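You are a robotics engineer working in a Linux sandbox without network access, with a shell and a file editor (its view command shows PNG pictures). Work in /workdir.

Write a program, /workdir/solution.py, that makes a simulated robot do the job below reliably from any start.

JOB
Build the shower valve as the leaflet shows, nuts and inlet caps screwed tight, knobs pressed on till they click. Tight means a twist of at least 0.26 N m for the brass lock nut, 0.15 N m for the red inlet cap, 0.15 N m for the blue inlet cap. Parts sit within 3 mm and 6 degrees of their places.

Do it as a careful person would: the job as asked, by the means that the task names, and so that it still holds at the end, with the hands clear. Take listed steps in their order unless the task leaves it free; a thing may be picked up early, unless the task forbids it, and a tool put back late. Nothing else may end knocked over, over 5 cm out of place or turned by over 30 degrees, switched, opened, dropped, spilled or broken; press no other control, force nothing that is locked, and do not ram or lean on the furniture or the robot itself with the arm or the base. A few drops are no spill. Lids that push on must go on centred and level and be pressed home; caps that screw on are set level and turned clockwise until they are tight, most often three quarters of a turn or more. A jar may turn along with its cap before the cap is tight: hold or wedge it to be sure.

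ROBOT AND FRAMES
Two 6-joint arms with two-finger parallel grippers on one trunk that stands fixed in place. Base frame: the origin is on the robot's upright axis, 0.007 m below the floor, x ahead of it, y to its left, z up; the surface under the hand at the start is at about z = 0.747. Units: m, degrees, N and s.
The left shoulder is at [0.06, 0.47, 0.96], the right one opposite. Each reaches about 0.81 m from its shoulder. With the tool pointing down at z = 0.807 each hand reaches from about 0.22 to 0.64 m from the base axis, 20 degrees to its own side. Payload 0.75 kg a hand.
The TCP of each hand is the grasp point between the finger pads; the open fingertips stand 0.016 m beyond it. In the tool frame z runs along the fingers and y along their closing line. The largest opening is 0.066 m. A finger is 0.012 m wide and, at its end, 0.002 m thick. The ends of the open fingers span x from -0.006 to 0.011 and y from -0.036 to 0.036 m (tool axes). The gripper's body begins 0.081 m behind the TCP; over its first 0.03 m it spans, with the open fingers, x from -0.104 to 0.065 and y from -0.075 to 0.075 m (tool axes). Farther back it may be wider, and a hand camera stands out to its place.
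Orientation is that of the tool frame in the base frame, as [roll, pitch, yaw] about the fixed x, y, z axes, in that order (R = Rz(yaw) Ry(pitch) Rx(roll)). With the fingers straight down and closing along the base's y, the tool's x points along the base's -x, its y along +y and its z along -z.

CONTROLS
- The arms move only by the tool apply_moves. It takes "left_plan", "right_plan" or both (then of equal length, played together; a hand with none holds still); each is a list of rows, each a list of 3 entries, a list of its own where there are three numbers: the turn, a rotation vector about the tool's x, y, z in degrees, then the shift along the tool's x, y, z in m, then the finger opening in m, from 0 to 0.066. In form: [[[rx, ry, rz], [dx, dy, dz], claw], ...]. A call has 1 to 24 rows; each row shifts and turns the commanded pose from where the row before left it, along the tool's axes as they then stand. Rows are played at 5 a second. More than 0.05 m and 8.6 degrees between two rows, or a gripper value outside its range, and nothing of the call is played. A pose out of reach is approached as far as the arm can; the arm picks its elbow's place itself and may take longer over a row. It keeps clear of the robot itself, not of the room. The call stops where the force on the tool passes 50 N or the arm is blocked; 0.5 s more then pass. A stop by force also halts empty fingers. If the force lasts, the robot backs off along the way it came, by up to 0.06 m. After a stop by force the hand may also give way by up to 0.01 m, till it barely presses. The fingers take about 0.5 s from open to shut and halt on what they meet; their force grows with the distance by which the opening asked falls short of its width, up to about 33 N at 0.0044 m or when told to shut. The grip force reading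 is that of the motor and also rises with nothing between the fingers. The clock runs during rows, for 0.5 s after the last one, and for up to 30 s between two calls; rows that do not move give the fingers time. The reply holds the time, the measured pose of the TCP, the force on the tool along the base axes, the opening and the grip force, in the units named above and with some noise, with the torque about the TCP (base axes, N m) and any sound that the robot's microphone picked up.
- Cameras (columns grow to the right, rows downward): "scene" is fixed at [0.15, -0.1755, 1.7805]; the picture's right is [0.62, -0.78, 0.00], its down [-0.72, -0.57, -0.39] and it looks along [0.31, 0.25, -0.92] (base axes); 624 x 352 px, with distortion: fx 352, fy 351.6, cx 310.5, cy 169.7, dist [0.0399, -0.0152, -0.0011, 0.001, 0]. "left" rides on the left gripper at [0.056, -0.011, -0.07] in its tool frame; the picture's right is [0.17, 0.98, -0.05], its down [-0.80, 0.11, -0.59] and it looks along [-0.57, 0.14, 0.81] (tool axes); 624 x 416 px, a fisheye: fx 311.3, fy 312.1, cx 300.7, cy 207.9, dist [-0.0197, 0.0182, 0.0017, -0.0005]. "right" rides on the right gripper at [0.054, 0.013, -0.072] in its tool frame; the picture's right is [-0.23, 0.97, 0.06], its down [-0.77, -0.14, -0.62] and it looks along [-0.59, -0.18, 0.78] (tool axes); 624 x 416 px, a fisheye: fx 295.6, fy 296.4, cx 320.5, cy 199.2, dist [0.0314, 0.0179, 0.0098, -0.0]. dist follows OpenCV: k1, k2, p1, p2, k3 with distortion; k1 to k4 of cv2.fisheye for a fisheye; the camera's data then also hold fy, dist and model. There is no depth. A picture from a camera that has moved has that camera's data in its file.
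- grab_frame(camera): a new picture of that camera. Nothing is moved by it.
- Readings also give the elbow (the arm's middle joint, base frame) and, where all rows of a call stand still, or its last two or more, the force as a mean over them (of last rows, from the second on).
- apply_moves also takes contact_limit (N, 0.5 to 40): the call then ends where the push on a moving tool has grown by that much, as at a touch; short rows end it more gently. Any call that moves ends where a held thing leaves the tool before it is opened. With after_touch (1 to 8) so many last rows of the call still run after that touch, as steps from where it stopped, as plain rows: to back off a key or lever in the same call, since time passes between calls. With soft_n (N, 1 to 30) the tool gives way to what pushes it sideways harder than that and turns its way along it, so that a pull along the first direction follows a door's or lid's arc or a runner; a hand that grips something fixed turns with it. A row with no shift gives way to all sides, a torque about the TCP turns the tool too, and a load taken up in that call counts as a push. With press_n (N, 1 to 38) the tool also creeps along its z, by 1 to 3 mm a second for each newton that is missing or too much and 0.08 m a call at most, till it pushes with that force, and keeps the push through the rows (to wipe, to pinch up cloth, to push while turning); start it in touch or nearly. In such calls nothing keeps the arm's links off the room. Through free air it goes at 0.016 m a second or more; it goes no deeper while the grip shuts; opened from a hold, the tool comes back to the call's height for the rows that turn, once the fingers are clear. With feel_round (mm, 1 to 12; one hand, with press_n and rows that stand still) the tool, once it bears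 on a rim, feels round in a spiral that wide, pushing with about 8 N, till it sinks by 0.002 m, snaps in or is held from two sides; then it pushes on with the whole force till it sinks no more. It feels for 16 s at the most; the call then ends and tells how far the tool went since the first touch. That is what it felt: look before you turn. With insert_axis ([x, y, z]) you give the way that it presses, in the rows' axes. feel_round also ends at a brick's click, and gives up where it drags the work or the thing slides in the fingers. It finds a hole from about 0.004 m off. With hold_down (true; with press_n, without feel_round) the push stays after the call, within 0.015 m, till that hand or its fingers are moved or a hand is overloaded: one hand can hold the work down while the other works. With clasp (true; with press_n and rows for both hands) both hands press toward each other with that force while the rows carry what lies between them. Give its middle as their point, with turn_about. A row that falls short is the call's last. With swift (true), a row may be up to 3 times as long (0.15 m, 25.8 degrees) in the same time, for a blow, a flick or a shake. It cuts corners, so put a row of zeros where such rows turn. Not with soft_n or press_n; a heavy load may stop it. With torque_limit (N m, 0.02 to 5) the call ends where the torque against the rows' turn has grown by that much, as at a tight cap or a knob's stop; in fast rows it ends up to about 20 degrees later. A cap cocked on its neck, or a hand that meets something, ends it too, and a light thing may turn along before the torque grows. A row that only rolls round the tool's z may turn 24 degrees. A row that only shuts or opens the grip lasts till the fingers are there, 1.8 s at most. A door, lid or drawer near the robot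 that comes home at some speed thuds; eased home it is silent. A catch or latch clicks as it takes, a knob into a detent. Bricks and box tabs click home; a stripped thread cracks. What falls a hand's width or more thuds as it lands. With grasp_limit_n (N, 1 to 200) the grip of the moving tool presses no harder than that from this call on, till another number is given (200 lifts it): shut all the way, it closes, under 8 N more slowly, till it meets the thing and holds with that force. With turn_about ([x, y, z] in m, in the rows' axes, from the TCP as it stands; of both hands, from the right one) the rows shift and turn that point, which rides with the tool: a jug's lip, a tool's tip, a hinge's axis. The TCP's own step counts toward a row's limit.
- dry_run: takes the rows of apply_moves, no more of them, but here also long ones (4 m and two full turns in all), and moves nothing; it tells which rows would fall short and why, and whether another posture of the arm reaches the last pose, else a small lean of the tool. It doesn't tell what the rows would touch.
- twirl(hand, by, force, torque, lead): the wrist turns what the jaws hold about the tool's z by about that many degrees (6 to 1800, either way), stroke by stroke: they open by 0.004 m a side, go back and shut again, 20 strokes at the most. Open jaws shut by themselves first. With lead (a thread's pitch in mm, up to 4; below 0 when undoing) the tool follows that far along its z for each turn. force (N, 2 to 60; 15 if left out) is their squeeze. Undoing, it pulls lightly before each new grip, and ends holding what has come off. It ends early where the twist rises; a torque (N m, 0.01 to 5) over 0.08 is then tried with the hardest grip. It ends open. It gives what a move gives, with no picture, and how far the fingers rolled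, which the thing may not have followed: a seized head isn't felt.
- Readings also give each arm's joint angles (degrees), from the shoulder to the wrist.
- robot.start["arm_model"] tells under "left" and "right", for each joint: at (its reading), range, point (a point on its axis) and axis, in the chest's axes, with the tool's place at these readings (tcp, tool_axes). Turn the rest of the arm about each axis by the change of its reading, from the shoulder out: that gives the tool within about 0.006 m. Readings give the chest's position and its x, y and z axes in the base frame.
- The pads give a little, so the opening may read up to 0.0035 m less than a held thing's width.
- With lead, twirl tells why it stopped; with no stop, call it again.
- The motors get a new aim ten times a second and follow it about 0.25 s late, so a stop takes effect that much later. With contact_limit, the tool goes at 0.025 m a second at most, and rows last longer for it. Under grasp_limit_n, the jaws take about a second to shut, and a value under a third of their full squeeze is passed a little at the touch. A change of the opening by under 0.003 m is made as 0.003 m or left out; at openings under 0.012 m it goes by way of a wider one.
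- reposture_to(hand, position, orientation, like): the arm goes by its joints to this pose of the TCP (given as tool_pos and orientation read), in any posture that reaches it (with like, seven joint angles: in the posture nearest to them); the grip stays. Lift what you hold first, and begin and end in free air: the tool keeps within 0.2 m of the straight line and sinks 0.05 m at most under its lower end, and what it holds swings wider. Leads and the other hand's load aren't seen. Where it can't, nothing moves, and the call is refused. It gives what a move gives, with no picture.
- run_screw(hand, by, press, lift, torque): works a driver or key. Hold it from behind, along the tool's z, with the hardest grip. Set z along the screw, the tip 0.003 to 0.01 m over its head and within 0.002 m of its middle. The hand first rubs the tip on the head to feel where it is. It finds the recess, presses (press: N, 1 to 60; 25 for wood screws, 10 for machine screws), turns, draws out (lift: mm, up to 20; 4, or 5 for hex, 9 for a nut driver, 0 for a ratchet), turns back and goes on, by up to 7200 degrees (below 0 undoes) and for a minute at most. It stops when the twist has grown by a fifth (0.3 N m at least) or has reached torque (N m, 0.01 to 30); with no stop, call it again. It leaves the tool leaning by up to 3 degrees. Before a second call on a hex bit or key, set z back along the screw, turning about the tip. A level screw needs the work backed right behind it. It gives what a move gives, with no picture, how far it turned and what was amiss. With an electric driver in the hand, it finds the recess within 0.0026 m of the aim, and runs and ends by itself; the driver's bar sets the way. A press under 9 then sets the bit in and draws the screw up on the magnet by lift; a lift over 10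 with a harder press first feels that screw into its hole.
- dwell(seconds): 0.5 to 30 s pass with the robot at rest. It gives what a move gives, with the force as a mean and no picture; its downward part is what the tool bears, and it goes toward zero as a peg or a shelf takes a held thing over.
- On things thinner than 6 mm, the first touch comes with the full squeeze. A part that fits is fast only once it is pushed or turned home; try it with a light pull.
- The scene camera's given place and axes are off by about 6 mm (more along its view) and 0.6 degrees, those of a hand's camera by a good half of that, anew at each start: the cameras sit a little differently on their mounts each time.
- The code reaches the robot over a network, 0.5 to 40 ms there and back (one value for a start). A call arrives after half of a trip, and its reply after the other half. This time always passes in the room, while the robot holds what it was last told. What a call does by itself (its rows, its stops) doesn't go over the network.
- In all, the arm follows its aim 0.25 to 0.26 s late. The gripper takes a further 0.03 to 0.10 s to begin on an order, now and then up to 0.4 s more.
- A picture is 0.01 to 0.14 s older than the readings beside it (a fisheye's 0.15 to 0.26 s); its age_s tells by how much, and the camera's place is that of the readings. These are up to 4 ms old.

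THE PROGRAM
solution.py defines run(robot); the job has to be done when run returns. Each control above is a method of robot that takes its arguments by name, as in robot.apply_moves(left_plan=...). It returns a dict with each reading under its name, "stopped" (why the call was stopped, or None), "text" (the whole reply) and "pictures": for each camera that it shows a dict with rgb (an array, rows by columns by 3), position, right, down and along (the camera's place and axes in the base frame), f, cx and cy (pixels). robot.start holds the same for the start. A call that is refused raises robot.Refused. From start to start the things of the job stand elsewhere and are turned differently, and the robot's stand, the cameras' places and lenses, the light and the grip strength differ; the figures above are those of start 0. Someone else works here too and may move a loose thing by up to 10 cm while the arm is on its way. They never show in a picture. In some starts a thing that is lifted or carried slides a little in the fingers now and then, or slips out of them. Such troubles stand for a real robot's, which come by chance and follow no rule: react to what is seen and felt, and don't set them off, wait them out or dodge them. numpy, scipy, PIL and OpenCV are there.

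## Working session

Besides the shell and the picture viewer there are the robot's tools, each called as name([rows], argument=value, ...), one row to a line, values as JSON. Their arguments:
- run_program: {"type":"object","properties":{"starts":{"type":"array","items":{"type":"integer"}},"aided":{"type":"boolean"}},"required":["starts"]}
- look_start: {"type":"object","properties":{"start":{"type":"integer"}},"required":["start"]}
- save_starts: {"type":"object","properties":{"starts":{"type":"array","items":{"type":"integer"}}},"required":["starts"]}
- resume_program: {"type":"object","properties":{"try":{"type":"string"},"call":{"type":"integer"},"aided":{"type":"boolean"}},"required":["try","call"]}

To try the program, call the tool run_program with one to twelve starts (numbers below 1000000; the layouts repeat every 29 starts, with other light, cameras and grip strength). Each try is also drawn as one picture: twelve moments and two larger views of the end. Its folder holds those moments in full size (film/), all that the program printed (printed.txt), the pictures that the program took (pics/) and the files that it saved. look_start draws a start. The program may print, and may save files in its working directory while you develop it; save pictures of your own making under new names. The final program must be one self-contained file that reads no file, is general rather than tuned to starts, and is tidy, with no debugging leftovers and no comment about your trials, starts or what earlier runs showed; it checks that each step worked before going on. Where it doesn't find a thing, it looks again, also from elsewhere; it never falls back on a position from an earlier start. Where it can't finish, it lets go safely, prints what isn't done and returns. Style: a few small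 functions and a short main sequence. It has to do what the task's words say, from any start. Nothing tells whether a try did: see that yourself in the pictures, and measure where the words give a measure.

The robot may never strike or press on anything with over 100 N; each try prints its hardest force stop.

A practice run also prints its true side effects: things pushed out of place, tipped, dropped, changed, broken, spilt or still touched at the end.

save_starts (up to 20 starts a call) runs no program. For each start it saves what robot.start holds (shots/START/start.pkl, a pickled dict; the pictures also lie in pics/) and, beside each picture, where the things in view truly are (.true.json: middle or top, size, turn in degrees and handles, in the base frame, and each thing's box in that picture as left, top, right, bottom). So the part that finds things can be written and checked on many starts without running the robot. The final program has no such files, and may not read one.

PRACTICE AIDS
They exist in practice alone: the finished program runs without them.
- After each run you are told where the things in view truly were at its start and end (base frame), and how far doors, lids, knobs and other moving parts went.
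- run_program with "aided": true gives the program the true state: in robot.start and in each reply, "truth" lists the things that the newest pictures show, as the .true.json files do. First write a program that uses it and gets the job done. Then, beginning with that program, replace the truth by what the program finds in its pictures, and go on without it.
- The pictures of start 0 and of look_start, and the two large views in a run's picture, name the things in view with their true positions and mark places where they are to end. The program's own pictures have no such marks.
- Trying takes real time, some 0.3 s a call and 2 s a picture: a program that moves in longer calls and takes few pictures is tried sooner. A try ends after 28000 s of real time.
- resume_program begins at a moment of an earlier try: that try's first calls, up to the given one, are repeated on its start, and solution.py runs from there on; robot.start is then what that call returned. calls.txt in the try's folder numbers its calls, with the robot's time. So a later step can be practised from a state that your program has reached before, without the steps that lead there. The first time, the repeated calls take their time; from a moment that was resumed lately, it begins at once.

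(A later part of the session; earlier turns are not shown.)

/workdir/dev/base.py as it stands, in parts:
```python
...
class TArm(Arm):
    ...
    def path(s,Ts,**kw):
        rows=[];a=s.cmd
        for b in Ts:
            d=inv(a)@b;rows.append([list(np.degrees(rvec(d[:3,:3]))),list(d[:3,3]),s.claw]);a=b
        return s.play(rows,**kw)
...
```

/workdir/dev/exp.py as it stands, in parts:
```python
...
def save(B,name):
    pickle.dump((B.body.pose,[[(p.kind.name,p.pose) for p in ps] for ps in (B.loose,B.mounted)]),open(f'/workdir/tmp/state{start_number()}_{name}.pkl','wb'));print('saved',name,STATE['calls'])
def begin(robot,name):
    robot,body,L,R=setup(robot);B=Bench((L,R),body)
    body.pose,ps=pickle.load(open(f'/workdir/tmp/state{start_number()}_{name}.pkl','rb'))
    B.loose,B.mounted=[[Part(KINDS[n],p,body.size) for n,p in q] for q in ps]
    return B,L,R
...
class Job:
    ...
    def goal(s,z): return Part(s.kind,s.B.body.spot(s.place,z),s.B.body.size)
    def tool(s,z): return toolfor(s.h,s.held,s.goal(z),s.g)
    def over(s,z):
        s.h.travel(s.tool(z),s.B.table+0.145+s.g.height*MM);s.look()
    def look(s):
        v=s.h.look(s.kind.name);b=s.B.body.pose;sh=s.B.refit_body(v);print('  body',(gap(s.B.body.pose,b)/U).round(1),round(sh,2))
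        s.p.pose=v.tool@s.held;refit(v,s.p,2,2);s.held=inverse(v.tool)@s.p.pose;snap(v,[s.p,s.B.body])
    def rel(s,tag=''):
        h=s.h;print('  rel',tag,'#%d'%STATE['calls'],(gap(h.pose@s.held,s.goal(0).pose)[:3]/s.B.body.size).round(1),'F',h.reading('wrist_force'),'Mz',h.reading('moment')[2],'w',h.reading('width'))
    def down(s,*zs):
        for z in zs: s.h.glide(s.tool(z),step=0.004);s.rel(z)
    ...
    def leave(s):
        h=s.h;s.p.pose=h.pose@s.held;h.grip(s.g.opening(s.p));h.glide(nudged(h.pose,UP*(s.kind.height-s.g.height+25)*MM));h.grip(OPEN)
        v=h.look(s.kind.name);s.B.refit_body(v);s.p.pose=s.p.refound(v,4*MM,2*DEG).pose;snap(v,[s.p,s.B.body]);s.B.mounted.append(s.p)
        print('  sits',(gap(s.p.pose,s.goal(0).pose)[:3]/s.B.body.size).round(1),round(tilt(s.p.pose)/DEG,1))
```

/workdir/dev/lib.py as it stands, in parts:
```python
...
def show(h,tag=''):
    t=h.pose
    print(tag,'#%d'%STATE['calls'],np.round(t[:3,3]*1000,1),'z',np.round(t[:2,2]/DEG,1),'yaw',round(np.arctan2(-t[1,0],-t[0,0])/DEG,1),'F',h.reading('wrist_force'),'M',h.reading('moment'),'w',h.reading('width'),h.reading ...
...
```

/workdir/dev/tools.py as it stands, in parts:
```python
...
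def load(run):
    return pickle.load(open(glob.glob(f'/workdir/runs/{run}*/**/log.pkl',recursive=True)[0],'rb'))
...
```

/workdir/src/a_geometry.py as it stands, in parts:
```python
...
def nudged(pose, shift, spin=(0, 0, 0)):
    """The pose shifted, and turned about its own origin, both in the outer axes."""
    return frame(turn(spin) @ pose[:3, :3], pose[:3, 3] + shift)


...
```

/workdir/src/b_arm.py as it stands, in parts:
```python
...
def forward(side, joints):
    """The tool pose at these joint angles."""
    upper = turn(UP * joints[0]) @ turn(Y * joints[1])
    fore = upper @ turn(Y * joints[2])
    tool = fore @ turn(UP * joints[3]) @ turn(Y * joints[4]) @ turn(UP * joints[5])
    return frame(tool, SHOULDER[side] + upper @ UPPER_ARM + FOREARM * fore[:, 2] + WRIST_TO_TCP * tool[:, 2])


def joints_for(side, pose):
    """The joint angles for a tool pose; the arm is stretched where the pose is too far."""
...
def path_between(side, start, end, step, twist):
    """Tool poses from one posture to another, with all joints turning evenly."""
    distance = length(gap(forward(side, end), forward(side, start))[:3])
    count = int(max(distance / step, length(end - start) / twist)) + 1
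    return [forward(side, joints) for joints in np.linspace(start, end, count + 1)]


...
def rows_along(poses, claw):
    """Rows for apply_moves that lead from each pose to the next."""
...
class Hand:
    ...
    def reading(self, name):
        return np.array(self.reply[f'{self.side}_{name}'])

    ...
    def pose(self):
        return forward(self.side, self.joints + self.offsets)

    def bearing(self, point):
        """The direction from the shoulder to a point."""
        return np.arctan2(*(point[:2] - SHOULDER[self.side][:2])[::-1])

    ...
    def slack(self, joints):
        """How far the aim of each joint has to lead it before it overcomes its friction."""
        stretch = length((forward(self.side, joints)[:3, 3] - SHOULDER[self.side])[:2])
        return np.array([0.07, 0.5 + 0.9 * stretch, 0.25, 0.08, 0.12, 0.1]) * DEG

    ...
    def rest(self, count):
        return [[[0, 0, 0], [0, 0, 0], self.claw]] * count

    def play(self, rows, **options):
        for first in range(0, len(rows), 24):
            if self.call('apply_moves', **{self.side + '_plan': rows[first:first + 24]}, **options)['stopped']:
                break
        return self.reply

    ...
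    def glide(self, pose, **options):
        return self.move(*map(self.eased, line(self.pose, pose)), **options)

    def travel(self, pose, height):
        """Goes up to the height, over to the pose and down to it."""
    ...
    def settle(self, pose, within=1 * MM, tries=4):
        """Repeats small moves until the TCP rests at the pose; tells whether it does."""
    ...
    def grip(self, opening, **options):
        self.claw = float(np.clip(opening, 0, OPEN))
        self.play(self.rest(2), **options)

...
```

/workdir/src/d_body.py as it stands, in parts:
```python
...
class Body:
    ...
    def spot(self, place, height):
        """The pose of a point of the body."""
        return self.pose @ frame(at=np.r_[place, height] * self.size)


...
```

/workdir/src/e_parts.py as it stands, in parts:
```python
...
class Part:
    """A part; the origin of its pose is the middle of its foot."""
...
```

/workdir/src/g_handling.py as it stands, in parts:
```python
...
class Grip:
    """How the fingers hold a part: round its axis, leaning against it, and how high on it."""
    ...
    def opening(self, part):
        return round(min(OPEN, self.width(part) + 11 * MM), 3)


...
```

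```bash
cd /workdir && cat dev/lib.py dev/exp.py dev/ed.py dev/tools.py; cat solution.py; cat runs/014_start0/solution.py
```

```text
"""development only: loads the source pieces and records what a try sees"""
import glob,pickle,time,os,sys
os.environ.setdefault('OPENBLAS_NUM_THREADS','1')
for _f in sorted(glob.glob('/workdir/src/[a-y]_*.py')): exec(compile(open(_f).read(),_f,'exec'))
cv2.setNumThreads(1)
np.set_printoptions(precision=2,suppress=True,linewidth=200)
LOG=[];STATE={'tag':'','calls':0}
def extra(r):
    return [l for l in r['text'].split('\n') if not l.startswith(('left_','right_','chest','time','left joints allow','right joints allow','stops so far'))]
class Rec:
    def __init__(s,robot): s.r=robot;s.start=robot.start;s.Refused=robot.Refused
    def __getattr__(s,n):
        def f(**k):
            r=getattr(s.r,n)(**k);STATE['calls']+=1
            if 'truth' in r: STATE['truth']=r['truth']
            if 'time' in r: STATE['time']=r['time']
            if n!='grab_frame' and extra(r): print('   #',STATE['calls'],' | '.join(extra(r)).replace('; the commanded pose is now the measured one','*'))
            return r
        return f
_look=Hand.look
def look(self,tag=None):
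    v=_look(self);v.index=len(LOG)
    e=dict(picture=v.picture,side=self.side,joints=v.joints,opening=v.opening,offsets=self.offsets,mount=self.mount,given_mount=self.given_mount,tag=tag or STATE['tag'],truth=STATE.get('truth'),call=STATE['calls'],force=self.reading('wrist_force'))
    with open('log.pks','ab') as f: pickle.dump(e,f)
    LOG.append(None)
    return v
Hand.look=look
def show(h,tag=''):
    t=h.pose
    print(tag,'#%d'%STATE['calls'],np.round(t[:3,3]*1000,1),'z',np.round(t[:2,2]/DEG,1),'yaw',round(np.arctan2(-t[1,0],-t[0,0])/DEG,1),'F',h.reading('wrist_force'),'M',h.reading('moment'),'w',h.reading('width'),h.reading('grip_force'))
class Fake:
    def __init__(s,e): s.side,s.offsets,s.mount,s.given_mount=e['side'],e['offsets'],e['mount'],e['given_mount']
def entries(run):
    with open(glob.glob(f'/workdir/runs/{run}/log.pks')[0],'rb') as f:
        while True:
            try: yield pickle.load(f)
            except EOFError: return
def views(run,which=None):
    out=[]
    for i,e in enumerate(entries(run)):
        if which is None or i in which:
            v=HandView(e['picture'],Fake(e),e['joints'],e['opening']);v.e=e;v.index=i;v.tag=e['tag'];v.rgb=e['picture']['rgb'];out.append(v)
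    return out
def start_number(): return int(os.getcwd().split('start')[-1].split('_')[0])
from tools import sheet,plot
def setup(robot):
    c=pickle.load(open(f'/workdir/tmp/cal{start_number()}.pkl','rb'));robot=Rec(robot);hands=[]
    for side,(o,m,g) in zip(('left','right'),c['hands']):
        h=Hand.__new__(Hand);h.robot,h.side,h.reply=robot,side,robot.start
        h.offsets,h.mount,h.given_mount=o,m,g;h.aim=h.joints;h.claw=OPEN;hands.append(h)
    return robot,Body(*c['body']),*hands
def crop(v,p,half=60):
    u=v.pixels(carry(inverse(v.camera),p)).round().astype(int)
    return cv2.getRectSubPix(np.ascontiguousarray(v.picture['rgb']),(2*half+1,2*half+1),(float(u[0]),float(u[1])))
def overlay(v,things,centre=None,half=70,s=3,gamma=0.7):
    c=inverse(v.camera)
    if centre is None: centre=things[0].at(things[0].kind.height/2)
    u=v.pixels(carry(c,centre)).round()
    im=cv2.resize(crop(v,centre,half),None,fx=s,fy=s,interpolation=cv2.INTER_CUBIC);im=(255*(im/255)**gamma).astype(np.uint8)
    for t,col in zip(things,[(0,255,0),(0,255,255),(255,0,255)]*20):
        rel=c@t.pose;p,_=t.edges(inverse(rel)[:3,3])
        for q in (v.pixels(carry(rel,p))-u+half+0.5)*s-0.5:
            x,y=np.round(q).astype(int)
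            if 0<=x<im.shape[1] and 0<=y<im.shape[0]: im[y,x]=col;im[y,x-1]=col
    return im
def triangulate(obs,x0):
    r=least_squares(lambda x:np.concatenate([v.pixels(carry(inverse(v.camera),x))-u for v,u in obs]),x0);return r.x,abs(r.fun).max()
def surveyviews(s,run='014'):
    c=pickle.load(open(f'/workdir/tmp/cal{s}.pkl','rb'));V=[v for v in views(f'{run}_start{s}') if v.tag=='survey']
    for v in V: v.hand.offsets,v.hand.mount,_=c['hands'][v.hand.side=='right']
    return Body(*c['body']),V
from lib import *
U=np.array([MM,MM,MM,DEG,DEG,DEG])
KINDS={k.name:k for s in KIT.values() for k in s}
def park(h):
    s=1 if h.side=='left' else -1
    h.claw=OPEN;h.travel(pointing([0.3,0.42*s,1.0],0),0.95)
def save(B,name):
    pickle.dump((B.body.pose,[[(p.kind.name,p.pose) for p in ps] for ps in (B.loose,B.mounted)]),open(f'/workdir/tmp/state{start_number()}_{name}.pkl','wb'));print('saved',name,STATE['calls'])
def begin(robot,name):
    robot,body,L,R=setup(robot);B=Bench((L,R),body)
    body.pose,ps=pickle.load(open(f'/workdir/tmp/state{start_number()}_{name}.pkl','rb'))
    B.loose,B.mounted=[[Part(KINDS[n],p,body.size) for n,p in q] for q in ps]
    return B,L,R
PICS=[]
def snap(v,things,**k):
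    PICS.append(overlay(v,things,**dict(dict(half=100,s=1.25),**k)));sheet(PICS,'a',cols=6)
def refit(v,p,span,lean):
    q=p.refound(v,span*MM,lean*DEG);print('  fit',v.index,(gap(q.pose,p.pose)/U)[:5].round(1),round(q.score,2));assert q.score>0.4;p.pose=q.pose
def pick(B,h,p,g,force=200):
    h.claw=OPEN
    h.travel(nudged(g.tool(p),UP*(p.kind.height-g.height+30)*MM),B.table+0.15);v=h.look(p.kind.name);refit(v,p,12,1);snap(v,[p])
    h.claw=g.opening(p)
    h.settle(nudged(g.tool(p),UP*8*MM),2*MM);ok=h.settle(g.tool(p));h.grip(0,grasp_limit_n=force);print('  shut',ok,gap(h.pose,g.tool(p))[:3]/MM,h.reading('width'),round(g.width(p),4))
    held=inverse(h.pose)@p.pose
    h.glide(nudged(h.pose,UP*0.04));v=h.look(p.kind.name);p.pose=v.tool@held;refit(v,p,3,3);snap(v,[p])
    B.loose.remove(p)
    return inverse(v.tool)@p.pose
def toolfor(h,held,goal,g):
    t=g.tool(goal);t=nudged(t,0,swing((t@held)[:3,2],goal.pose[:3,2]));return nudged(t,goal.pose[:3,3]-(t@held)[:3,3])
class Job:
    def __init__(s,B,h,kind,place,z,force=200,lean=None):
        s.B,s.h,s.kind,s.place=B,h,kind,place
        s.stack=[p for p in B.mounted if length((p.middle-s.goal(0).middle)[:2])<0.01]
        (c,g1,s.g),s.p=min([(plan(B,h,p,s.goal(z),*s.stack),p) for p in B.loose if p.kind==kind],key=lambda a:a[0][0])
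        print(kind.name,'cost',round(c,2),'lean',round(g1.lean/DEG),'yaws',round((g1.yaw-h.bearing(s.p.middle))/DEG),round((s.g.yaw-h.bearing(s.goal(0).middle))/DEG))
        s.held=pick(B,h,s.p,g1,force)
    def goal(s,z): return Part(s.kind,s.B.body.spot(s.place,z),s.B.body.size)
    def tool(s,z): return toolfor(s.h,s.held,s.goal(z),s.g)
    def over(s,z):
        s.h.travel(s.tool(z),s.B.table+0.145+s.g.height*MM);s.look()
    def look(s):
        v=s.h.look(s.kind.name);b=s.B.body.pose;sh=s.B.refit_body(v);print('  body',(gap(s.B.body.pose,b)/U).round(1),round(sh,2))
        s.p.pose=v.tool@s.held;refit(v,s.p,2,2);s.held=inverse(v.tool)@s.p.pose;snap(v,[s.p,s.B.body])
    def rel(s,tag=''):
        h=s.h;print('  rel',tag,'#%d'%STATE['calls'],(gap(h.pose@s.held,s.goal(0).pose)[:3]/s.B.body.size).round(1),'F',h.reading('wrist_force'),'Mz',h.reading('moment')[2],'w',h.reading('width'))
    def down(s,*zs):
        for z in zs: s.h.glide(s.tool(z),step=0.004);s.rel(z)
    def feel(s,n=6,w=4):
        s.h.play(s.h.rest(2),press_n=n,feel_round=w,insert_axis=list(-s.h.pose[2,:3]));s.h.aim=s.h.joints;s.rel('feel')
    def leave(s):
        h=s.h;s.p.pose=h.pose@s.held;h.grip(s.g.opening(s.p));h.glide(nudged(h.pose,UP*(s.kind.height-s.g.height+25)*MM));h.grip(OPEN)
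        v=h.look(s.kind.name);s.B.refit_body(v);s.p.pose=s.p.refound(v,4*MM,2*DEG).pose;snap(v,[s.p,s.B.body]);s.B.mounted.append(s.p)
        print('  sits',(gap(s.p.pose,s.goal(0).pose)[:3]/s.B.body.size).round(1),round(tilt(s.p.pose)/DEG,1))
def sub(f,a,b):
    f='/workdir/'+f;s=open(f).read();assert s.count(a)==1,(f,s.count(a),a);open(f,'w').write(s.replace(a,b))
def between(f,a,b,new):
    f='/workdir/'+f;s=open(f).read();i=s.index(a);j=s.index(b,i+1) if b else len(s);open(f,'w').write(s[:i]+new+s[j:])
import sys,glob
sys.path.insert(0,'/workdir/dev')
from base import *
def load(run):
    return pickle.load(open(glob.glob(f'/workdir/runs/{run}*/**/log.pkl',recursive=True)[0],'rb'))
def sheet(ims,name,cols=3,scale=1,labels=None):
    ims=[cv2.resize(np.ascontiguousarray(i),None,fx=scale,fy=scale,interpolation=cv2.INTER_CUBIC if scale>1 else cv2.INTER_AREA) for i in ims]
    h=max(i.shape[0] for i in ims);w=max(i.shape[1] for i in ims)
    W=np.zeros((h*((len(ims)+cols-1)//cols),w*cols,3),np.uint8)
    for k,i in enumerate(ims):
        i=np.ascontiguousarray(i if i.ndim==3 else np.dstack([i]*3))
        t=str(labels[k] if labels is not None else k)
        cv2.putText(i,t,(3,13),0,0.45,(0,0,0),3);cv2.putText(i,t,(3,13),0,0.45,(255,255,0),1)
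        W[h*(k//cols):h*(k//cols)+i.shape[0],w*(k%cols):w*(k%cols)+i.shape[1]]=i
    cv2.imwrite(f'/workdir/tmp/{name}.png',W[...,::-1])
def plot(series,w=460,h=300,dots=True):
    im=np.full((h,w,3),255,np.uint8);a=np.concatenate([np.asarray(s).reshape(-1,2) for s in series]);lo=a.min(0);hi=a.max(0)+1e-9
    f=lambda s:np.round((np.asarray(s)-lo)/(hi-lo)*[w-60,-(h-40)]+[45,h-20]).astype(np.int32)
    for ax in (0,1):
        st=10**np.floor(np.log10(hi[ax]-lo[ax]));st=st/5 if (hi-lo)[ax]/st<2 else st/2 if (hi-lo)[ax]/st<5 else st
        for t in np.arange(np.ceil(lo[ax]/st)*st,hi[ax],st):
            p=f([[t,lo[1]],[t,hi[1]]] if ax==0 else [[lo[0],t],[hi[0],t]]);cv2.line(im,p[0],p[1],(215,215,215))
            cv2.putText(im,f'{round(t,6):g}',(p[0][0]-8,h-5) if ax==0 else (2,p[0][1]+4),0,0.35,(0,0,0))
    for s,c in zip(series,[(220,0,0),(0,0,220),(0,150,0),(0,0,0),(200,120,0),(150,0,150)]*9):
        p=f(s);cv2.polylines(im,[p],False,c)
        if dots:
            for q in p: cv2.circle(im,q,2,c,-1)
    return im
import sys
sys.path.insert(0,'/workdir/dev')
from exp import *
def run(robot):
    B,L,R=begin(robot,'b')
    for k,place,n in zip((FLOW,THERMOSTAT,FLOW),BORES,(14,20,28)):
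        j=Job(B,L,k,place,20);j.over(70);j.down(61,55);j.feel(n);j.feel(28,1);j.leave()
    save(B,'c')
    j=Job(B,L,NUT,BORES[0],45);j.over(100);j.down(90,82,75,68,60,52);j.feel(8);j.look()
    pickle.dump((j.held,j.g),open('/workdir/tmp/j.pkl','wb'));save(B,'d')
    L.call('twirl',hand='left',by=720,force=20,torque=0.35,lead=1.5);L.aim=L.joints;j.rel('twirl');j.leave()
import sys
sys.path.insert(0,'/workdir/dev')
from exp import *
def survey(h,body):
    s=1 if h.side=='left' else -1
    for ahead,aside in ((-0.14,0.2),(0,0.2),(0.14,0.22),(0.14,0.42),(0,0.42),(-0.14,0.42)):
        at=np.array([max(body.pose[0,3]+ahead,0.25),s*aside,body.pose[2,3]+0.19])
        h.move(next(filter(h.reaches,[pointing(at,h.bearing(at)/2,l*DEG) for l in range(0,60,4)])));h.look('survey')
def run(robot):
    robot=Rec(robot)
    L,R=hands=Hand(robot,'left'),Hand(robot,'right')
    park(R)
    body=first_sight(L);sights=[]
    calibrate(body,L,hands,sights);n=len(sights)
    survey(L,body)
    park(L)
    calibrate(body,R,hands,sights)
    survey(R,body)
    park(R)
    pickle.dump(dict(body=(body.pose,body.size),hands=[(h.offsets,h.mount,h.given_mount) for h in hands],sights=[(v.index,s,w) for v,s,w in sights]),open(f'/workdir/tmp/cal{start_number()}.pkl','wb'))
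    print(n,len(sights))
```

View /workdir/start0/pics/000_scene.png

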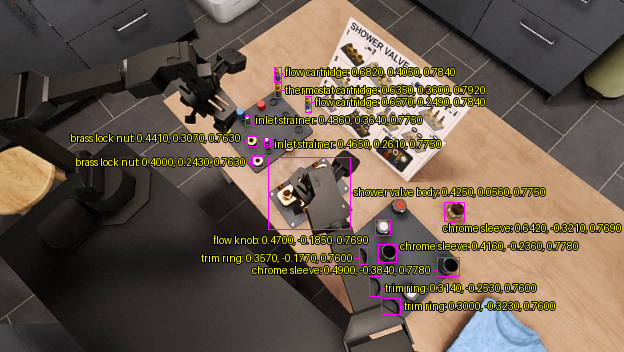

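View /workdir/tmp/a.png

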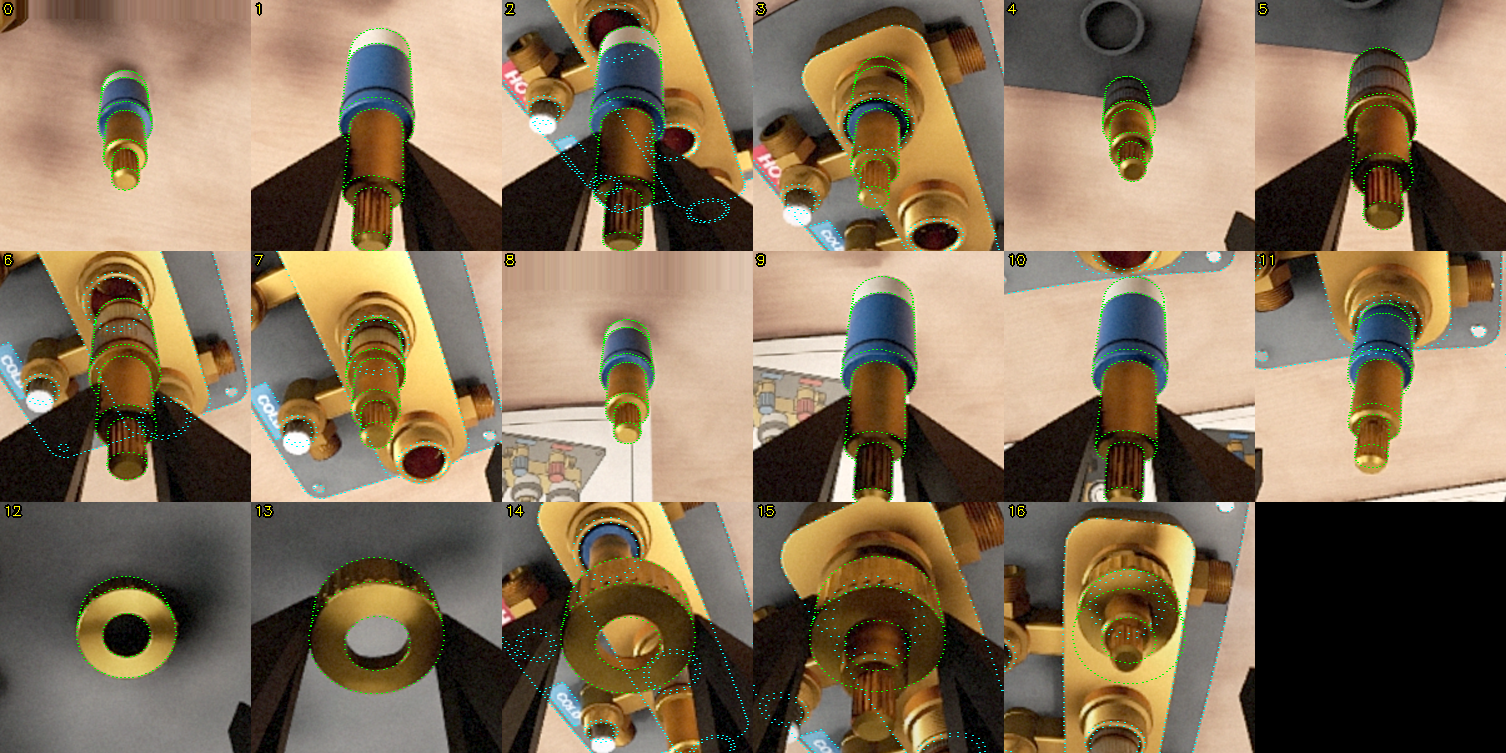

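```bash
cd /workdir && cat runs/017_start0/printed.txt | cut -c1-220; ls runs/017_start0; tail -5 runs/017_start0/calls.txt | cut -c1-200
```

```text
flow cartridge cost 0.75 lean 16 yaws 0 0
  fit 0 [-0.5  1.2  1.3 -0.1 -1.6] 0.75
  shut False [ 1.03  0.19 -3.1 ] 0.0135 0.0142
  fit 1 [ 2.9  1.1 -1.7  1.2 -0.7] 0.73
  body [-0.9 -0.3  0.1  0.2 -0.3  0.1] 0.69
  fit 2 [-0.3  0.1 -0.1  0.6  0.7] 0.74
  rel 61 #19 [-0.6 -0.7 61.1] F [0.2 0.5 1.6] Mz -0.03 w 0.0135
  rel 55 #20 [-0.7 -0.6 54.8] F [0.9 0.9 3.4] Mz -0.02 w 0.0135
   # 21 the left tool went since the first touch: [0.0, 0.0001, -0.0303] | stopped in row 2 (left hand): it sank and bears again, or is held from two sides*
  rel feel #21 [ 1.  -0.8 19.3] F [-4.   3.5  8.9] Mz 0.01 w 0.0135
   # 22 the left tool went since the first touch: [0.0001, 0.0001, -0.0001]
  rel feel #22 [ 1.5 -1.2 19.2] F [-4.4  3.   7.5] Mz 0.08 w 0.0135
  sits [-0.9  1.8 22. ] 0.6
thermostat cartridge cost 0.28 lean 4 yaws 0 0
  fit 4 [-1.6  1.7  2.4  0.2 -1.2] 0.72
  shut True [0.71 0.52 0.39] 0.0135 0.0142
  fit 5 [ 0.4  0.2 -1.  -0.1 -0.8] 0.66
  body [ 0.   0.1 -0.2 -0.   0.  -0.1] 0.73
  fit 6 [ 0.3  0.2 -1.   0.6  0.3] 0.69
  rel 61 #43 [-0.5  1.5 58.8] F [ 0.9 -1.5  0.7] Mz 0.0 w 0.0135
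  rel 55 #44 [-0.3  1.6 55.3] F [-0.8  0.3  0.7] Mz -0.03 w 0.0135
   # 45 the left tool went since the first touch: [0.0003, -0.0016, -0.0067] | stopped in row 2 (left hand): it sank and bears again, or is held from two sides*
  rel feel #45 [ 1.8 -2.3 43.7] F [-2.2  1.8  6. ] Mz 0.0 w 0.0138
   # 46 the left tool went since the first touch: [0.0001, -0.0001, -0.0016]
  rel feel #46 [ 2.8 -3.1 42.2] F [-6.6  7.5 12.4] Mz 0.03 w 0.0138
  sits [ 1.3 -0.7 45. ] 1.7
flow cartridge cost 0.88 lean 20 yaws 0 10
  fit 8 [-0.5  0.8  0.7 -0.4 -1.2] 0.74
  shut True [-0.22 -0.25 -0.99] 0.0138 0.0142
  fit 9 [ 0.5  0.4 -1.   0.9 -0.8] 0.74
  body [ 0.   0.3 -0.9  0.1 -0.3  0.1] 0.69
  fit 10 [ 0.  -0.1  0.2 -0.3 -0.3] 0.73
  rel 61 #68 [-1.5  0.  61.8] F [ 0.4 -0.5  0.2] Mz 0.0 w 0.0135
  rel 55 #69 [-1.4  0.5 56.6] F [-3.5  4.5  1.7] Mz -0.02 w 0.0135
   # 70 the left tool went since the first touch: [0.0022, -0.0016, -0.0074] | stopped in row 2 (left hand): it sank and bears again, or is held from two sides*
  rel feel #70 [ 5.5 -3.2 46.7] F [-3.4  3.5  5.6] Mz 0.04 w 0.0135
   # 71 the left tool went since the first touch: [0.0001, -0.0003, -0.0011]
  rel feel #71 [ 6.7 -4.6 45.6] F [-6.3  3.2 11.6] Mz 0.07 w 0.0138
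  sits [ 3.8 -2.3 48. ] 4.0
saved c 76
lock nut cost 0.35 lean 0 yaws 0 0
  fit 12 [-1.7  0.9  2.1  0.2  0.3] 0.88
  shut True [ 0.33  0.79 -0.33] 0.0316 0.0324
  fit 13 [ 0.1  0.6 -0.4 -1.  -0.6] 0.85
  body [-0.7 -0.7  1.  -0.1 -0.  -0.2] 0.69
  fit 14 [ 0.1  0.1 -0.3  2.3 -0.4] 0.74
  rel 90 #89 [-2.3  0.9 86.4] F [ 3.5 -4.4 -1.4] Mz 0.03 w 0.0316
  rel 82 #90 [ 0.1 -0.2 84.9] F [ 0.8 -1.1  1.5] Mz 0.02 w 0.0316
  rel 75 #91 [-0.9  1.  74.3] F [-0.6  0.6  1.1] Mz 0.03 w 0.0316
  rel 68 #92 [ 0.2  0.1 68.4] F [-0.1 -0.1  2.1] Mz -0.02 w 0.0316
  rel 60 #93 [-0.1  0.2 61. ] F [ 0.5 -1.5  0.7] Mz -0.02 w 0.0316
  rel 52 #94 [-0.8  0.6 52.3] F [-2.8  3.5  4. ] Mz -0.02 w 0.0316
   # 95 the left tool went since the first touch: [-0.0005, 0.0012, -0.0004]
  rel feel #95 [-1.   1.  51.7] F [-1.  -8.3  9.4] Mz -0.01 w 0.0316
  body [-1.   0.5  0.  -0.1 -0.1 -0. ] 0.64
  fit 15 [-0.4  1.2  1.1  4.   2. ] 0.56
saved d 97
   # 98 fingers rolled: 150.0 | strokes: 2 | stopped: the grip shut on nothing
  rel twirl #98 [-0.1 -0.4 65.4] F [-2.1  3.   0.1] Mz 0.04 w 0.0138
  sits [-0.6  1.1 66.6] 4.1
calls.txt
film
film.png
log.pks
pics
printed.txt
solution.py
259 480.0 s apply_moves
260 481.1 s apply_moves
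261 482.2 s apply_moves
262 483.2 s dwell
263 483.2 s grab_frame
```

```bash
cd /workdir && cat > solution.py <<'E'
import sys
sys.path.insert(0,'/workdir/dev')
from exp import *
def jac(side,q): return np.array([gap(forward(side,q+1e-4*e),forward(side,q))/1e-4 for e in np.eye(6)]).T
def steer(h,aim,rest=3,**o):
    h.play(rows_along(path_between(h.side,h.aim,aim,0.004,4*DEG),h.claw)+h.rest(rest),**o);h.aim=h.joints if h.reply['stopped'] else aim
def run(robot):
    B,L,R=begin(robot,'c');h=L
    p=Part(FLOW,B.body.spot(BORES[0],19),B.body.size);g=Grip(h.bearing(p.middle),0,52)
    h.claw=g.opening(p);h.travel(nudged(g.tool(p),UP*0.03),0.9);h.settle(nudged(g.tool(p),UP*0.008));h.settle(g.tool(p))
    h.play(h.rest(2),press_n=1,feel_round=1) if 0 else 0
    h.grip(0);show(h)
    D=[];a0=h.aim.copy()
    for j,amp in enumerate((0.5,1.2,0.8,1.0,1.0,0.7)):
        for s in (1,-1,0):
            steer(h,a0+s*amp*DEG*np.eye(6)[j],8);D.append((h.aim,h.joints,h.reading('wrist_force'),h.reading('moment')))
    pickle.dump(D,open('/workdir/tmp/k.pkl','wb'))
    E=np.array([a-q for a,q,F,M in D]);T=np.array([-jac('left',q).T@np.r_[F,M] for a,q,F,M in D])
    for j in range(6):
        c=np.polyfit(E[:,j],T[:,j],1);print(j,c,np.std(np.polyval(c,E[:,j])-T[:,j]).round(3),(E[3*j:3*j+3,j]/DEG).round(2),T[3*j:3*j+3,j])
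    h.grip(OPEN);h.glide(nudged(h.pose,UP*0.08))
E
```

```text
(no output)
```

resume_program(try="017_start0", call=236)

```text
start 0: the program ran to its end; ended at 461 s after 30 calls; force stops 0; side effects: none; picture: runs/018_start0/film.png
truly, at the start (base frame, m): shower valve body middle [0.425, 0.056, 0.775], turned -16.0 degrees; flow cartridge middle [0.682, 0.405, 0.784], turned -157.0 degrees; chrome sleeve middle [0.416, -0.236, 0.778], turned 49.0 degrees; trim ring middle [0.357, -0.177, 0.76], turned -148.0 degrees; thermostat cartridge middle [0.635, 0.36, 0.792], turned -172.0 degrees; chrome sleeve middle [0.642, -0.321, 0.769], turned 0.0 degrees; trim ring middle [0.314, -0.253, 0.76], turned -167.0 degrees; flow cartridge middle [0.657, 0.249, 0.784], turned -14.0 degrees; chrome sleeve middle [0.49, -0.384, 0.778], turned 104.0 degrees; trim ring middle [0.3, -0.323, 0.76], turned -73.0 degrees; temperature stop ring middle [0.417, 0.398, 0.761], turned -18.0 degrees; inlet strainer middle [0.465, 0.261, 0.775], turned 91.0 degrees; inlet strainer middle [0.486, 0.364, 0.775], turned 51.0 degrees; brass lock nut middle [0.441, 0.307, 0.763], turned 52.0 degrees; flow knob middle [0.47, -0.185, 0.769], turned 83.0 degrees; brass lock nut middle [0.4, 0.243, 0.763], turned -112.0 degrees
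truly, at the end (base frame, m): shower valve body middle [0.425, 0.056, 0.775], turned -16.0 degrees; chrome sleeve middle [0.416, -0.236, 0.778], turned 49.0 degrees; trim ring middle [0.357, -0.177, 0.76], turned -148.0 degrees; thermostat cartridge middle [0.432, 0.073, 0.824], turned 149.0 degrees; chrome sleeve middle [0.642, -0.321, 0.769], turned 0.0 degrees; trim ring middle [0.314, -0.253, 0.76], turned -167.0 degrees; flow cartridge middle [0.495, 0.054, 0.828], turned -23.0 degrees; chrome sleeve middle [0.49, -0.384, 0.778], turned 104.0 degrees; trim ring middle [0.3, -0.323, 0.76], turned -73.0 degrees; inlet strainer middle [0.383, 0.032, 0.78], turned 44.0 degrees; inlet strainer middle [0.448, 0.014, 0.78], turned 15.0 degrees; flow knob middle [0.47, -0.185, 0.769], turned 83.0 degrees; brass lock nut middle [0.399, 0.244, 0.763], turned -111.0 degrees; temperature knob middle [0.551, -0.187, 0.772], turned -110.0 degrees; brass lock nut middle [0.501, 0.2, 0.763], turned 157.0 degrees; flow knob middle [0.367, -0.342, 0.769], turned 172.0 degrees
 #10 [375.5  90.8 833.3] z [-0.1 -0. ] yaw -50.4 F [-1.3  0.7  0.2] M [-0.12 -0.06 -0.05] w 0.0135 33.5
0 [118.43   0.09] 0.32 [ 0.45 -0.43  0.07] [ 0.68 -1.04  0.68]
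1 [-18.33  -0.77] 1.175 [ 0.24 -2.25 -1.06] [-1.14 -0.17 -0.39]
2 [219.38  -1.62] 1.084 [ 1.01 -0.52  0.28] [ 2.83 -4.18  0.62]
3 [35.39  0.02] 0.162 [ 0.54 -0.67  0.44] [ 0.56 -0.36  0.09]
4 [63.7   0.13] 0.649 [ 0.41 -1.46 -0.46] [ 1.03 -1.55 -0.34]
5 [ 2.66 -0.  ] 0.026 [-0.26 -0.66  0.04] [ 0.06 -0.07 -0.02]
```

```bash
cd /workdir && cat > dev/t17.py <<'E'
from exp import *
def jac(side,q): return np.array([gap(forward(side,q+1e-4*e),forward(side,q))/1e-4 for e in np.eye(6)]).T
D=pickle.load(open('/workdir/tmp/k.pkl','rb'))
a0=D[-1][0];print(a0/DEG)
for a,q,F,M in D: print((a-a0)/DEG,(q-a0)/DEG,gap(forward('left',a),forward('left',q))[:3]/MM,F,M,-jac('left',q).T@np.r_[F,M])
E
cd dev && python t17.py
```

```text
[-50.76  35.11  80.79   0.44  63.29  -0.44]
[0.5 0.  0.  0.  0.  0. ] [ 0.05  0.97 -0.   -0.1   0.15  0.19] [4.89 0.7  8.31] [-1.9  0.2 -0.6] [-0.14 -0.04 -0.02] [ 0.68 -0.34 -0.48  0.28 -0.14 -0.02]
[-0.5  0.   0.   0.   0.   0. ] [-0.07  0.95 -0.02  0.12  0.18  0.17] [-1.57 -4.58  8.11] [-0.5  4.   0.1] [-0.03 -0.11 -0.02] [-1.04 -0.3  -1.03 -0.45 -0.59 -0.02]
[0. 0. 0. 0. 0. 0.] [-0.07  0.97 -0.05  0.12  0.19  0.17] [ 1.77 -1.75  8.11] [-3.7  2.5  1.4] [-0.09 -0.08 -0.05] [ 0.68  0.26 -0.94  0.2  -0.73 -0.05]
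[0.  1.2 0.  0.  0.  0. ] [-0.08  0.96 -0.03  0.12  0.18  0.16] [ 0.22  0.27 -2.22] [-4.2  4.9 -0.7] [-0.03 -0.01  0.01] [ 0.06 -1.14 -2.32  0.05 -1.26  0.01]
[ 0.  -1.2  0.   0.   0.   0. ] [-0.03  1.05 -0.21  0.01  0.38  0.26] [ 3.19 -3.51 18.39] [ 1.5 -2.6 -0.8] [ 0.1   0.13 -0.02] [ 0.26 -0.17  0.62  0.11  0.43 -0.02]
[0. 0. 0. 0. 0. 0.] [-0.04  1.06 -0.24  0.01  0.39  0.25] [ 1.67 -1.55  8.01] [ 0.1  0.3 -0.2] [0.22 0.16 0.  ] [-0.13 -0.39 -0.38 -0.06 -0.31 -0.  ]
[0.  0.  0.8 0.  0.  0. ] [-0.03  1.05 -0.21  0.01  0.38  0.26] [-1.27  1.94  4.23] [ 4.4 -6.3  1.3] [0.07 0.04 0.  ] [ 0.29  1.54  2.83  0.08  1.45 -0.  ]
[ 0.   0.  -0.8  0.   0.   0. ] [-0.02  1.08 -0.28  0.01  0.41  0.27] [ 4.38 -5.11 11.85] [-4.1  5.7 -6.9] [ 0.03 -0.04 -0.01] [-0.21 -4.29 -4.18 -0.11 -1.39 -0.01]
[0. 0. 0. 0. 0. 0.] [-0.02  1.08 -0.28  0.01  0.41  0.27] [ 1.47 -1.55  8.01] [ 0.8 -1.7  0.5] [ 0.08  0.09 -0.01] [ 0.24  0.36  0.62  0.09  0.24 -0.01]
[0. 0. 0. 1. 0. 0.] [-0.21  1.12 -0.38  0.46  0.57  0.29] [4.1  0.5  7.85] [-3.9  1.5 -2.9] [-0.25  0.06 -0.01] [ 1.03 -1.73 -1.83  0.56 -0.56 -0.01]
[ 0.  0.  0. -1.  0.  0.] [ 0.12  1.12 -0.41 -0.33  0.6   0.16] [-1.04 -3.62  7.71] [-1.6  3.8 -0.7] [ 0.03 -0.18 -0.03] [-0.55 -0.76 -1.42 -0.36 -0.7  -0.03]
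[0. 0. 0. 0. 0. 0.] [ 0.17  1.06 -0.31 -0.44  0.46  0.26] [ 1.27 -1.65  7.71] [ 0.1 -1.2  0.8] [0.23 0.14 0.01] [ 0.33  0.25  0.28  0.09 -0.07  0.01]
[0. 0. 0. 0. 1. 0.] [ 0.01  1.11 -0.39 -0.11  0.59  0.05] [-0.62  1.15  7.69] [ 2.8 -2.6 -0.3] [-0.26 -0.11  0.  ] [-0.25  0.61  1.46 -0.02  1.03  0.  ]
[ 0.  0.  0.  0. -1.  0.] [ 0.01  1.07 -0.32 -0.11  0.46  0.05] [ 3.67 -4.16  7.79] [-3.6  5.4 -0.2] [0.21 0.16 0.  ] [-0.32 -1.19 -2.48 -0.12 -1.55 -0.  ]
[0. 0. 0. 0. 0. 0.] [ 0.01  1.07 -0.32 -0.11  0.46  0.05] [ 1.47 -1.45  7.71] [-0.6  0.5  0.6] [ 0.12  0.15 -0.04] [ 0.11  0.01 -0.28  0.04 -0.34 -0.04]
[0.  0.  0.  0.  0.  0.7] [ 0.02  1.12 -0.41 -0.1   0.6   0.96] [ 1.47 -1.55  7.71] [-3.8  3.2 -0.4] [-0.12 -0.1   0.06] [ 0.39 -0.66 -1.58  0.19 -0.82  0.06]
[ 0.   0.   0.   0.   0.  -0.7] [ 0.02  1.08 -0.34 -0.11  0.47 -0.04] [ 1.37 -1.45  7.71] [-0.1 -0.7  0.8] [ 0.16  0.2  -0.07] [ 0.33  0.2   0.12  0.11 -0.16 -0.07]
[0. 0. 0. 0. 0. 0.] [ 0.02  1.07 -0.35 -0.11  0.49 -0.04] [ 1.37 -1.45  7.61] [-1.6  1.8  0.3] [-0.07 -0.04 -0.02] [ 0.07 -0.08 -0.64  0.02 -0.4  -0.02]
```

```bash
cd /workdir && cat >> dev/exp.py <<'E'
def jac(side,q): return np.array([gap(forward(side,q+1e-4*e),forward(side,q))/1e-4 for e in np.eye(6)]).T
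def steer(h,aim,rest=3,**o):
    h.play(rows_along(path_between(h.side,h.aim,aim,0.004,4*DEG),h.claw)+h.rest(rest),**o);h.aim=h.joints if h.reply['stopped'] else aim
E
cat > solution.py <<'E'
import sys
sys.path.insert(0,'/workdir/dev')
from exp import *
def run(robot):
    B,L,R=begin(robot,'c');h=L
    p=Part(FLOW,B.body.spot(BORES[0],19),B.body.size);g=Grip(h.bearing(p.middle),0,52)
    h.claw=g.opening(p);h.travel(nudged(g.tool(p),UP*0.03),0.9);h.glide(g.tool(p),step=0.008)
    print((h.aim-h.joints)/DEG)
    h.grip(0);q0=h.joints;a0=h.aim.copy()
    for s in (0,0.5,1,1.5,2,3,2,1,0,-1,-1.5,-2,-2.5,-3,-3.5,-4):
        steer(h,a0+s*DEG*np.eye(6)[1],8);F,M=h.reading('wrist_force'),h.reading('moment')
        print(s,(h.joints-q0)[1:5]/DEG,F,(-jac('left',h.joints).T@np.r_[F,M])[1:5])
    h.grip(OPEN);h.glide(nudged(h.pose,UP*0.08))
E
```

```text
(no output)
```

resume_program(try="017_start0", call=236)

```text
start 0: the program ran to its end; ended at 449 s after 21 calls; force stops 0; side effects: none; picture: runs/019_start0/film.png
truly, at the start (base frame, m): shower valve body middle [0.425, 0.056, 0.775], turned -16.0 degrees; flow cartridge middle [0.682, 0.405, 0.784], turned -157.0 degrees; chrome sleeve middle [0.416, -0.236, 0.778], turned 49.0 degrees; trim ring middle [0.357, -0.177, 0.76], turned -148.0 degrees; thermostat cartridge middle [0.635, 0.36, 0.792], turned -172.0 degrees; chrome sleeve middle [0.642, -0.321, 0.769], turned 0.0 degrees; trim ring middle [0.314, -0.253, 0.76], turned -167.0 degrees; flow cartridge middle [0.657, 0.249, 0.784], turned -14.0 degrees; chrome sleeve middle [0.49, -0.384, 0.778], turned 104.0 degrees; trim ring middle [0.3, -0.323, 0.76], turned -73.0 degrees; temperature stop ring middle [0.417,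 0.398, 0.761], turned -18.0 degrees; inlet strainer middle [0.465, 0.261, 0.775], turned 91.0 degrees; inlet strainer middle [0.486, 0.364, 0.775], turned 51.0 degrees; brass lock nut middle [0.441, 0.307, 0.763], turned 52.0 degrees; flow knob middle [0.47, -0.185, 0.769], turned 83.0 degrees; brass lock nut middle [0.4, 0.243, 0.763], turned -112.0 degrees
truly, at the end (base frame, m): shower valve body middle [0.425, 0.056, 0.775], turned -16.0 degrees; chrome sleeve middle [0.416, -0.236, 0.778], turned 49.0 degrees; trim ring middle [0.357, -0.177, 0.76], turned -148.0 degrees; thermostat cartridge middle [0.432, 0.073, 0.824], turned 149.0 degrees; chrome sleeve middle [0.642, -0.321, 0.769], turned 0.0 degrees; trim ring middle [0.314, -0.253, 0.76], turned -167.0 degrees; flow cartridge middle [0.495, 0.054, 0.828], turned -23.0 degrees; chrome sleeve middle [0.49, -0.384, 0.778], turned 104.0 degrees; trim ring middle [0.3, -0.323, 0.76], turned -73.0 degrees; inlet strainer middle [0.383, 0.032, 0.78], turned 44.0 degrees; inlet strainer middle [0.448, 0.014, 0.78], turned 15.0 degrees; flow knob middle [0.47, -0.185, 0.769], turned 83.0 degrees; brass lock nut middle [0.399, 0.244, 0.763], turned -111.0 degrees; temperature knob middle [0.551, -0.187, 0.772], turned -110.0 degrees; brass lock nut middle [0.501, 0.2, 0.763], turned 157.0 degrees; flow knob middle [0.367, -0.342, 0.769], turned 172.0 degrees
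[ 0.11  0.94  0.2  -0.12 -0.05 -0.05]
0 [0. 0. 0. 0.] [ 0.7 -1.3  3.8] [1.95 1.39 0.03 0.18]
0.5 [0. 0. 0. 0.] [-2.6  1.8  6.2] [ 2.65  0.63  0.19 -0.6 ]
1 [ 0.01 -0.03 -0.    0.01] [-2.6  2.6 11.3] [ 5.02  1.72  0.09 -0.79]
1.5 [0. 0. 0. 0.] [-1.6  1.6 16.5] [ 7.67  3.49  0.04 -0.59]
2 [0. 0. 0. 0.] [-2.   1.8 17.8] [ 8.22  3.67  0.09 -0.7 ]
3 [ 0.02 -0.05 -0.    0.02] [-5.1  5.1 22.9] [10.36  3.72  0.18 -1.38]
2 [ 0.1  -0.18 -0.    0.18] [-2.5  1.2 18.4] [ 8.59  3.93  0.2  -0.62]
1 [ 0.1  -0.18 -0.    0.18] [ 1.5 -2.1 13.7] [6.91 4.36 0.06 0.35]
0 [ 0.1  -0.18 -0.    0.18] [ 1.8 -2.5 10.6] [5.45 3.7  0.01 0.45]
-1 [ 0.06 -0.08 -0.    0.13] [ 5.  -5.7  4.3] [ 3.05  3.65 -0.03  1.46]
-1.5 [ 0.06 -0.08 -0.    0.13] [ 1.3 -2.3  0.3] [0.47 0.94 0.05 0.5 ]
-2 [ 0.06 -0.08 -0.    0.13] [ 3.  -5.  -1.7] [-0.2   1.38  0.13  1.04]
-2.5 [ 0.06 -0.08 -0.    0.13] [ 3.4 -5.1 -3.9] [-1.22  0.93  0.1   1.12]
-3 [ 0.06 -0.08 -0.11  0.13] [ 4.9 -6.7 -5.4] [-1.58  1.35  0.08  1.64]
-3.5 [-0.16  0.01 -0.11  0.15] [ 4.5 -6.2 -7.4] [-2.75  0.5   0.05  1.42]
-4 [-0.46  0.14 -0.11  0.22] [ 1.2 -2.6 -8.3] [-3.44 -1.    0.14  0.83]
```

```bash
cd /workdir && cat >> dev/exp.py <<'E'
STIFF=np.array([100,265,227,60,60,10.4])
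def press(h,pose,force,at=None,rest=2,**o):
    now=h.joints;q=joints_for(h.side,pose)-h.offsets;J=jac(h.side,q)
    F=-UP*force;M=np.cross((at-pose[:3,3]) if at is not None else np.zeros(3),F)
    steer(h,q+np.clip((q-now)/(0.12*DEG),-1,1)*h.slack(q)+J.T@np.r_[F,M]/STIFF,rest,**o)
def relax(h): steer(h,h.joints,1)
def depth(j): return gap(j.h.pose@j.held,j.goal(0).pose)[2]/j.B.body.size
def push(j,target,most,step=5):
    F=0;z=depth(j);out=[]
    for _ in range(30):
        press(j.h,j.tool(max(z-step,target-2)),F,j.goal(z).at(0));z,was=depth(j),z
        out.append('%d:%s'%(F,','.join('%.1f'%x for x in gap(j.h.pose@j.held,j.goal(0).pose)[:3]/j.B.body.size)))
        if was-z<1.5:
            if F>=most: break
            F=min(most,F+5)
    print('  push',' '.join(out));j.rel();relax(j.h);j.rel()
E
cat > solution.py <<'E'
import sys
sys.path.insert(0,'/workdir/dev')
from exp import *
def run(robot):
    B,L,R=begin(robot,'b')
    for k,place in zip((FLOW,THERMOSTAT,FLOW),BORES):
        j=Job(B,L,k,place,20);j.over(70);j.down(61);push(j,19,25);j.leave()
    save(B,'c')
    j=Job(B,L,NUT,BORES[0],45);j.over(100);j.down(90,82,75,68,60);push(j,50,5);j.look()
    pickle.dump((j.held,j.g),open('/workdir/tmp/j.pkl','wb'));save(B,'d')
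E
```

```text
(no output)
```

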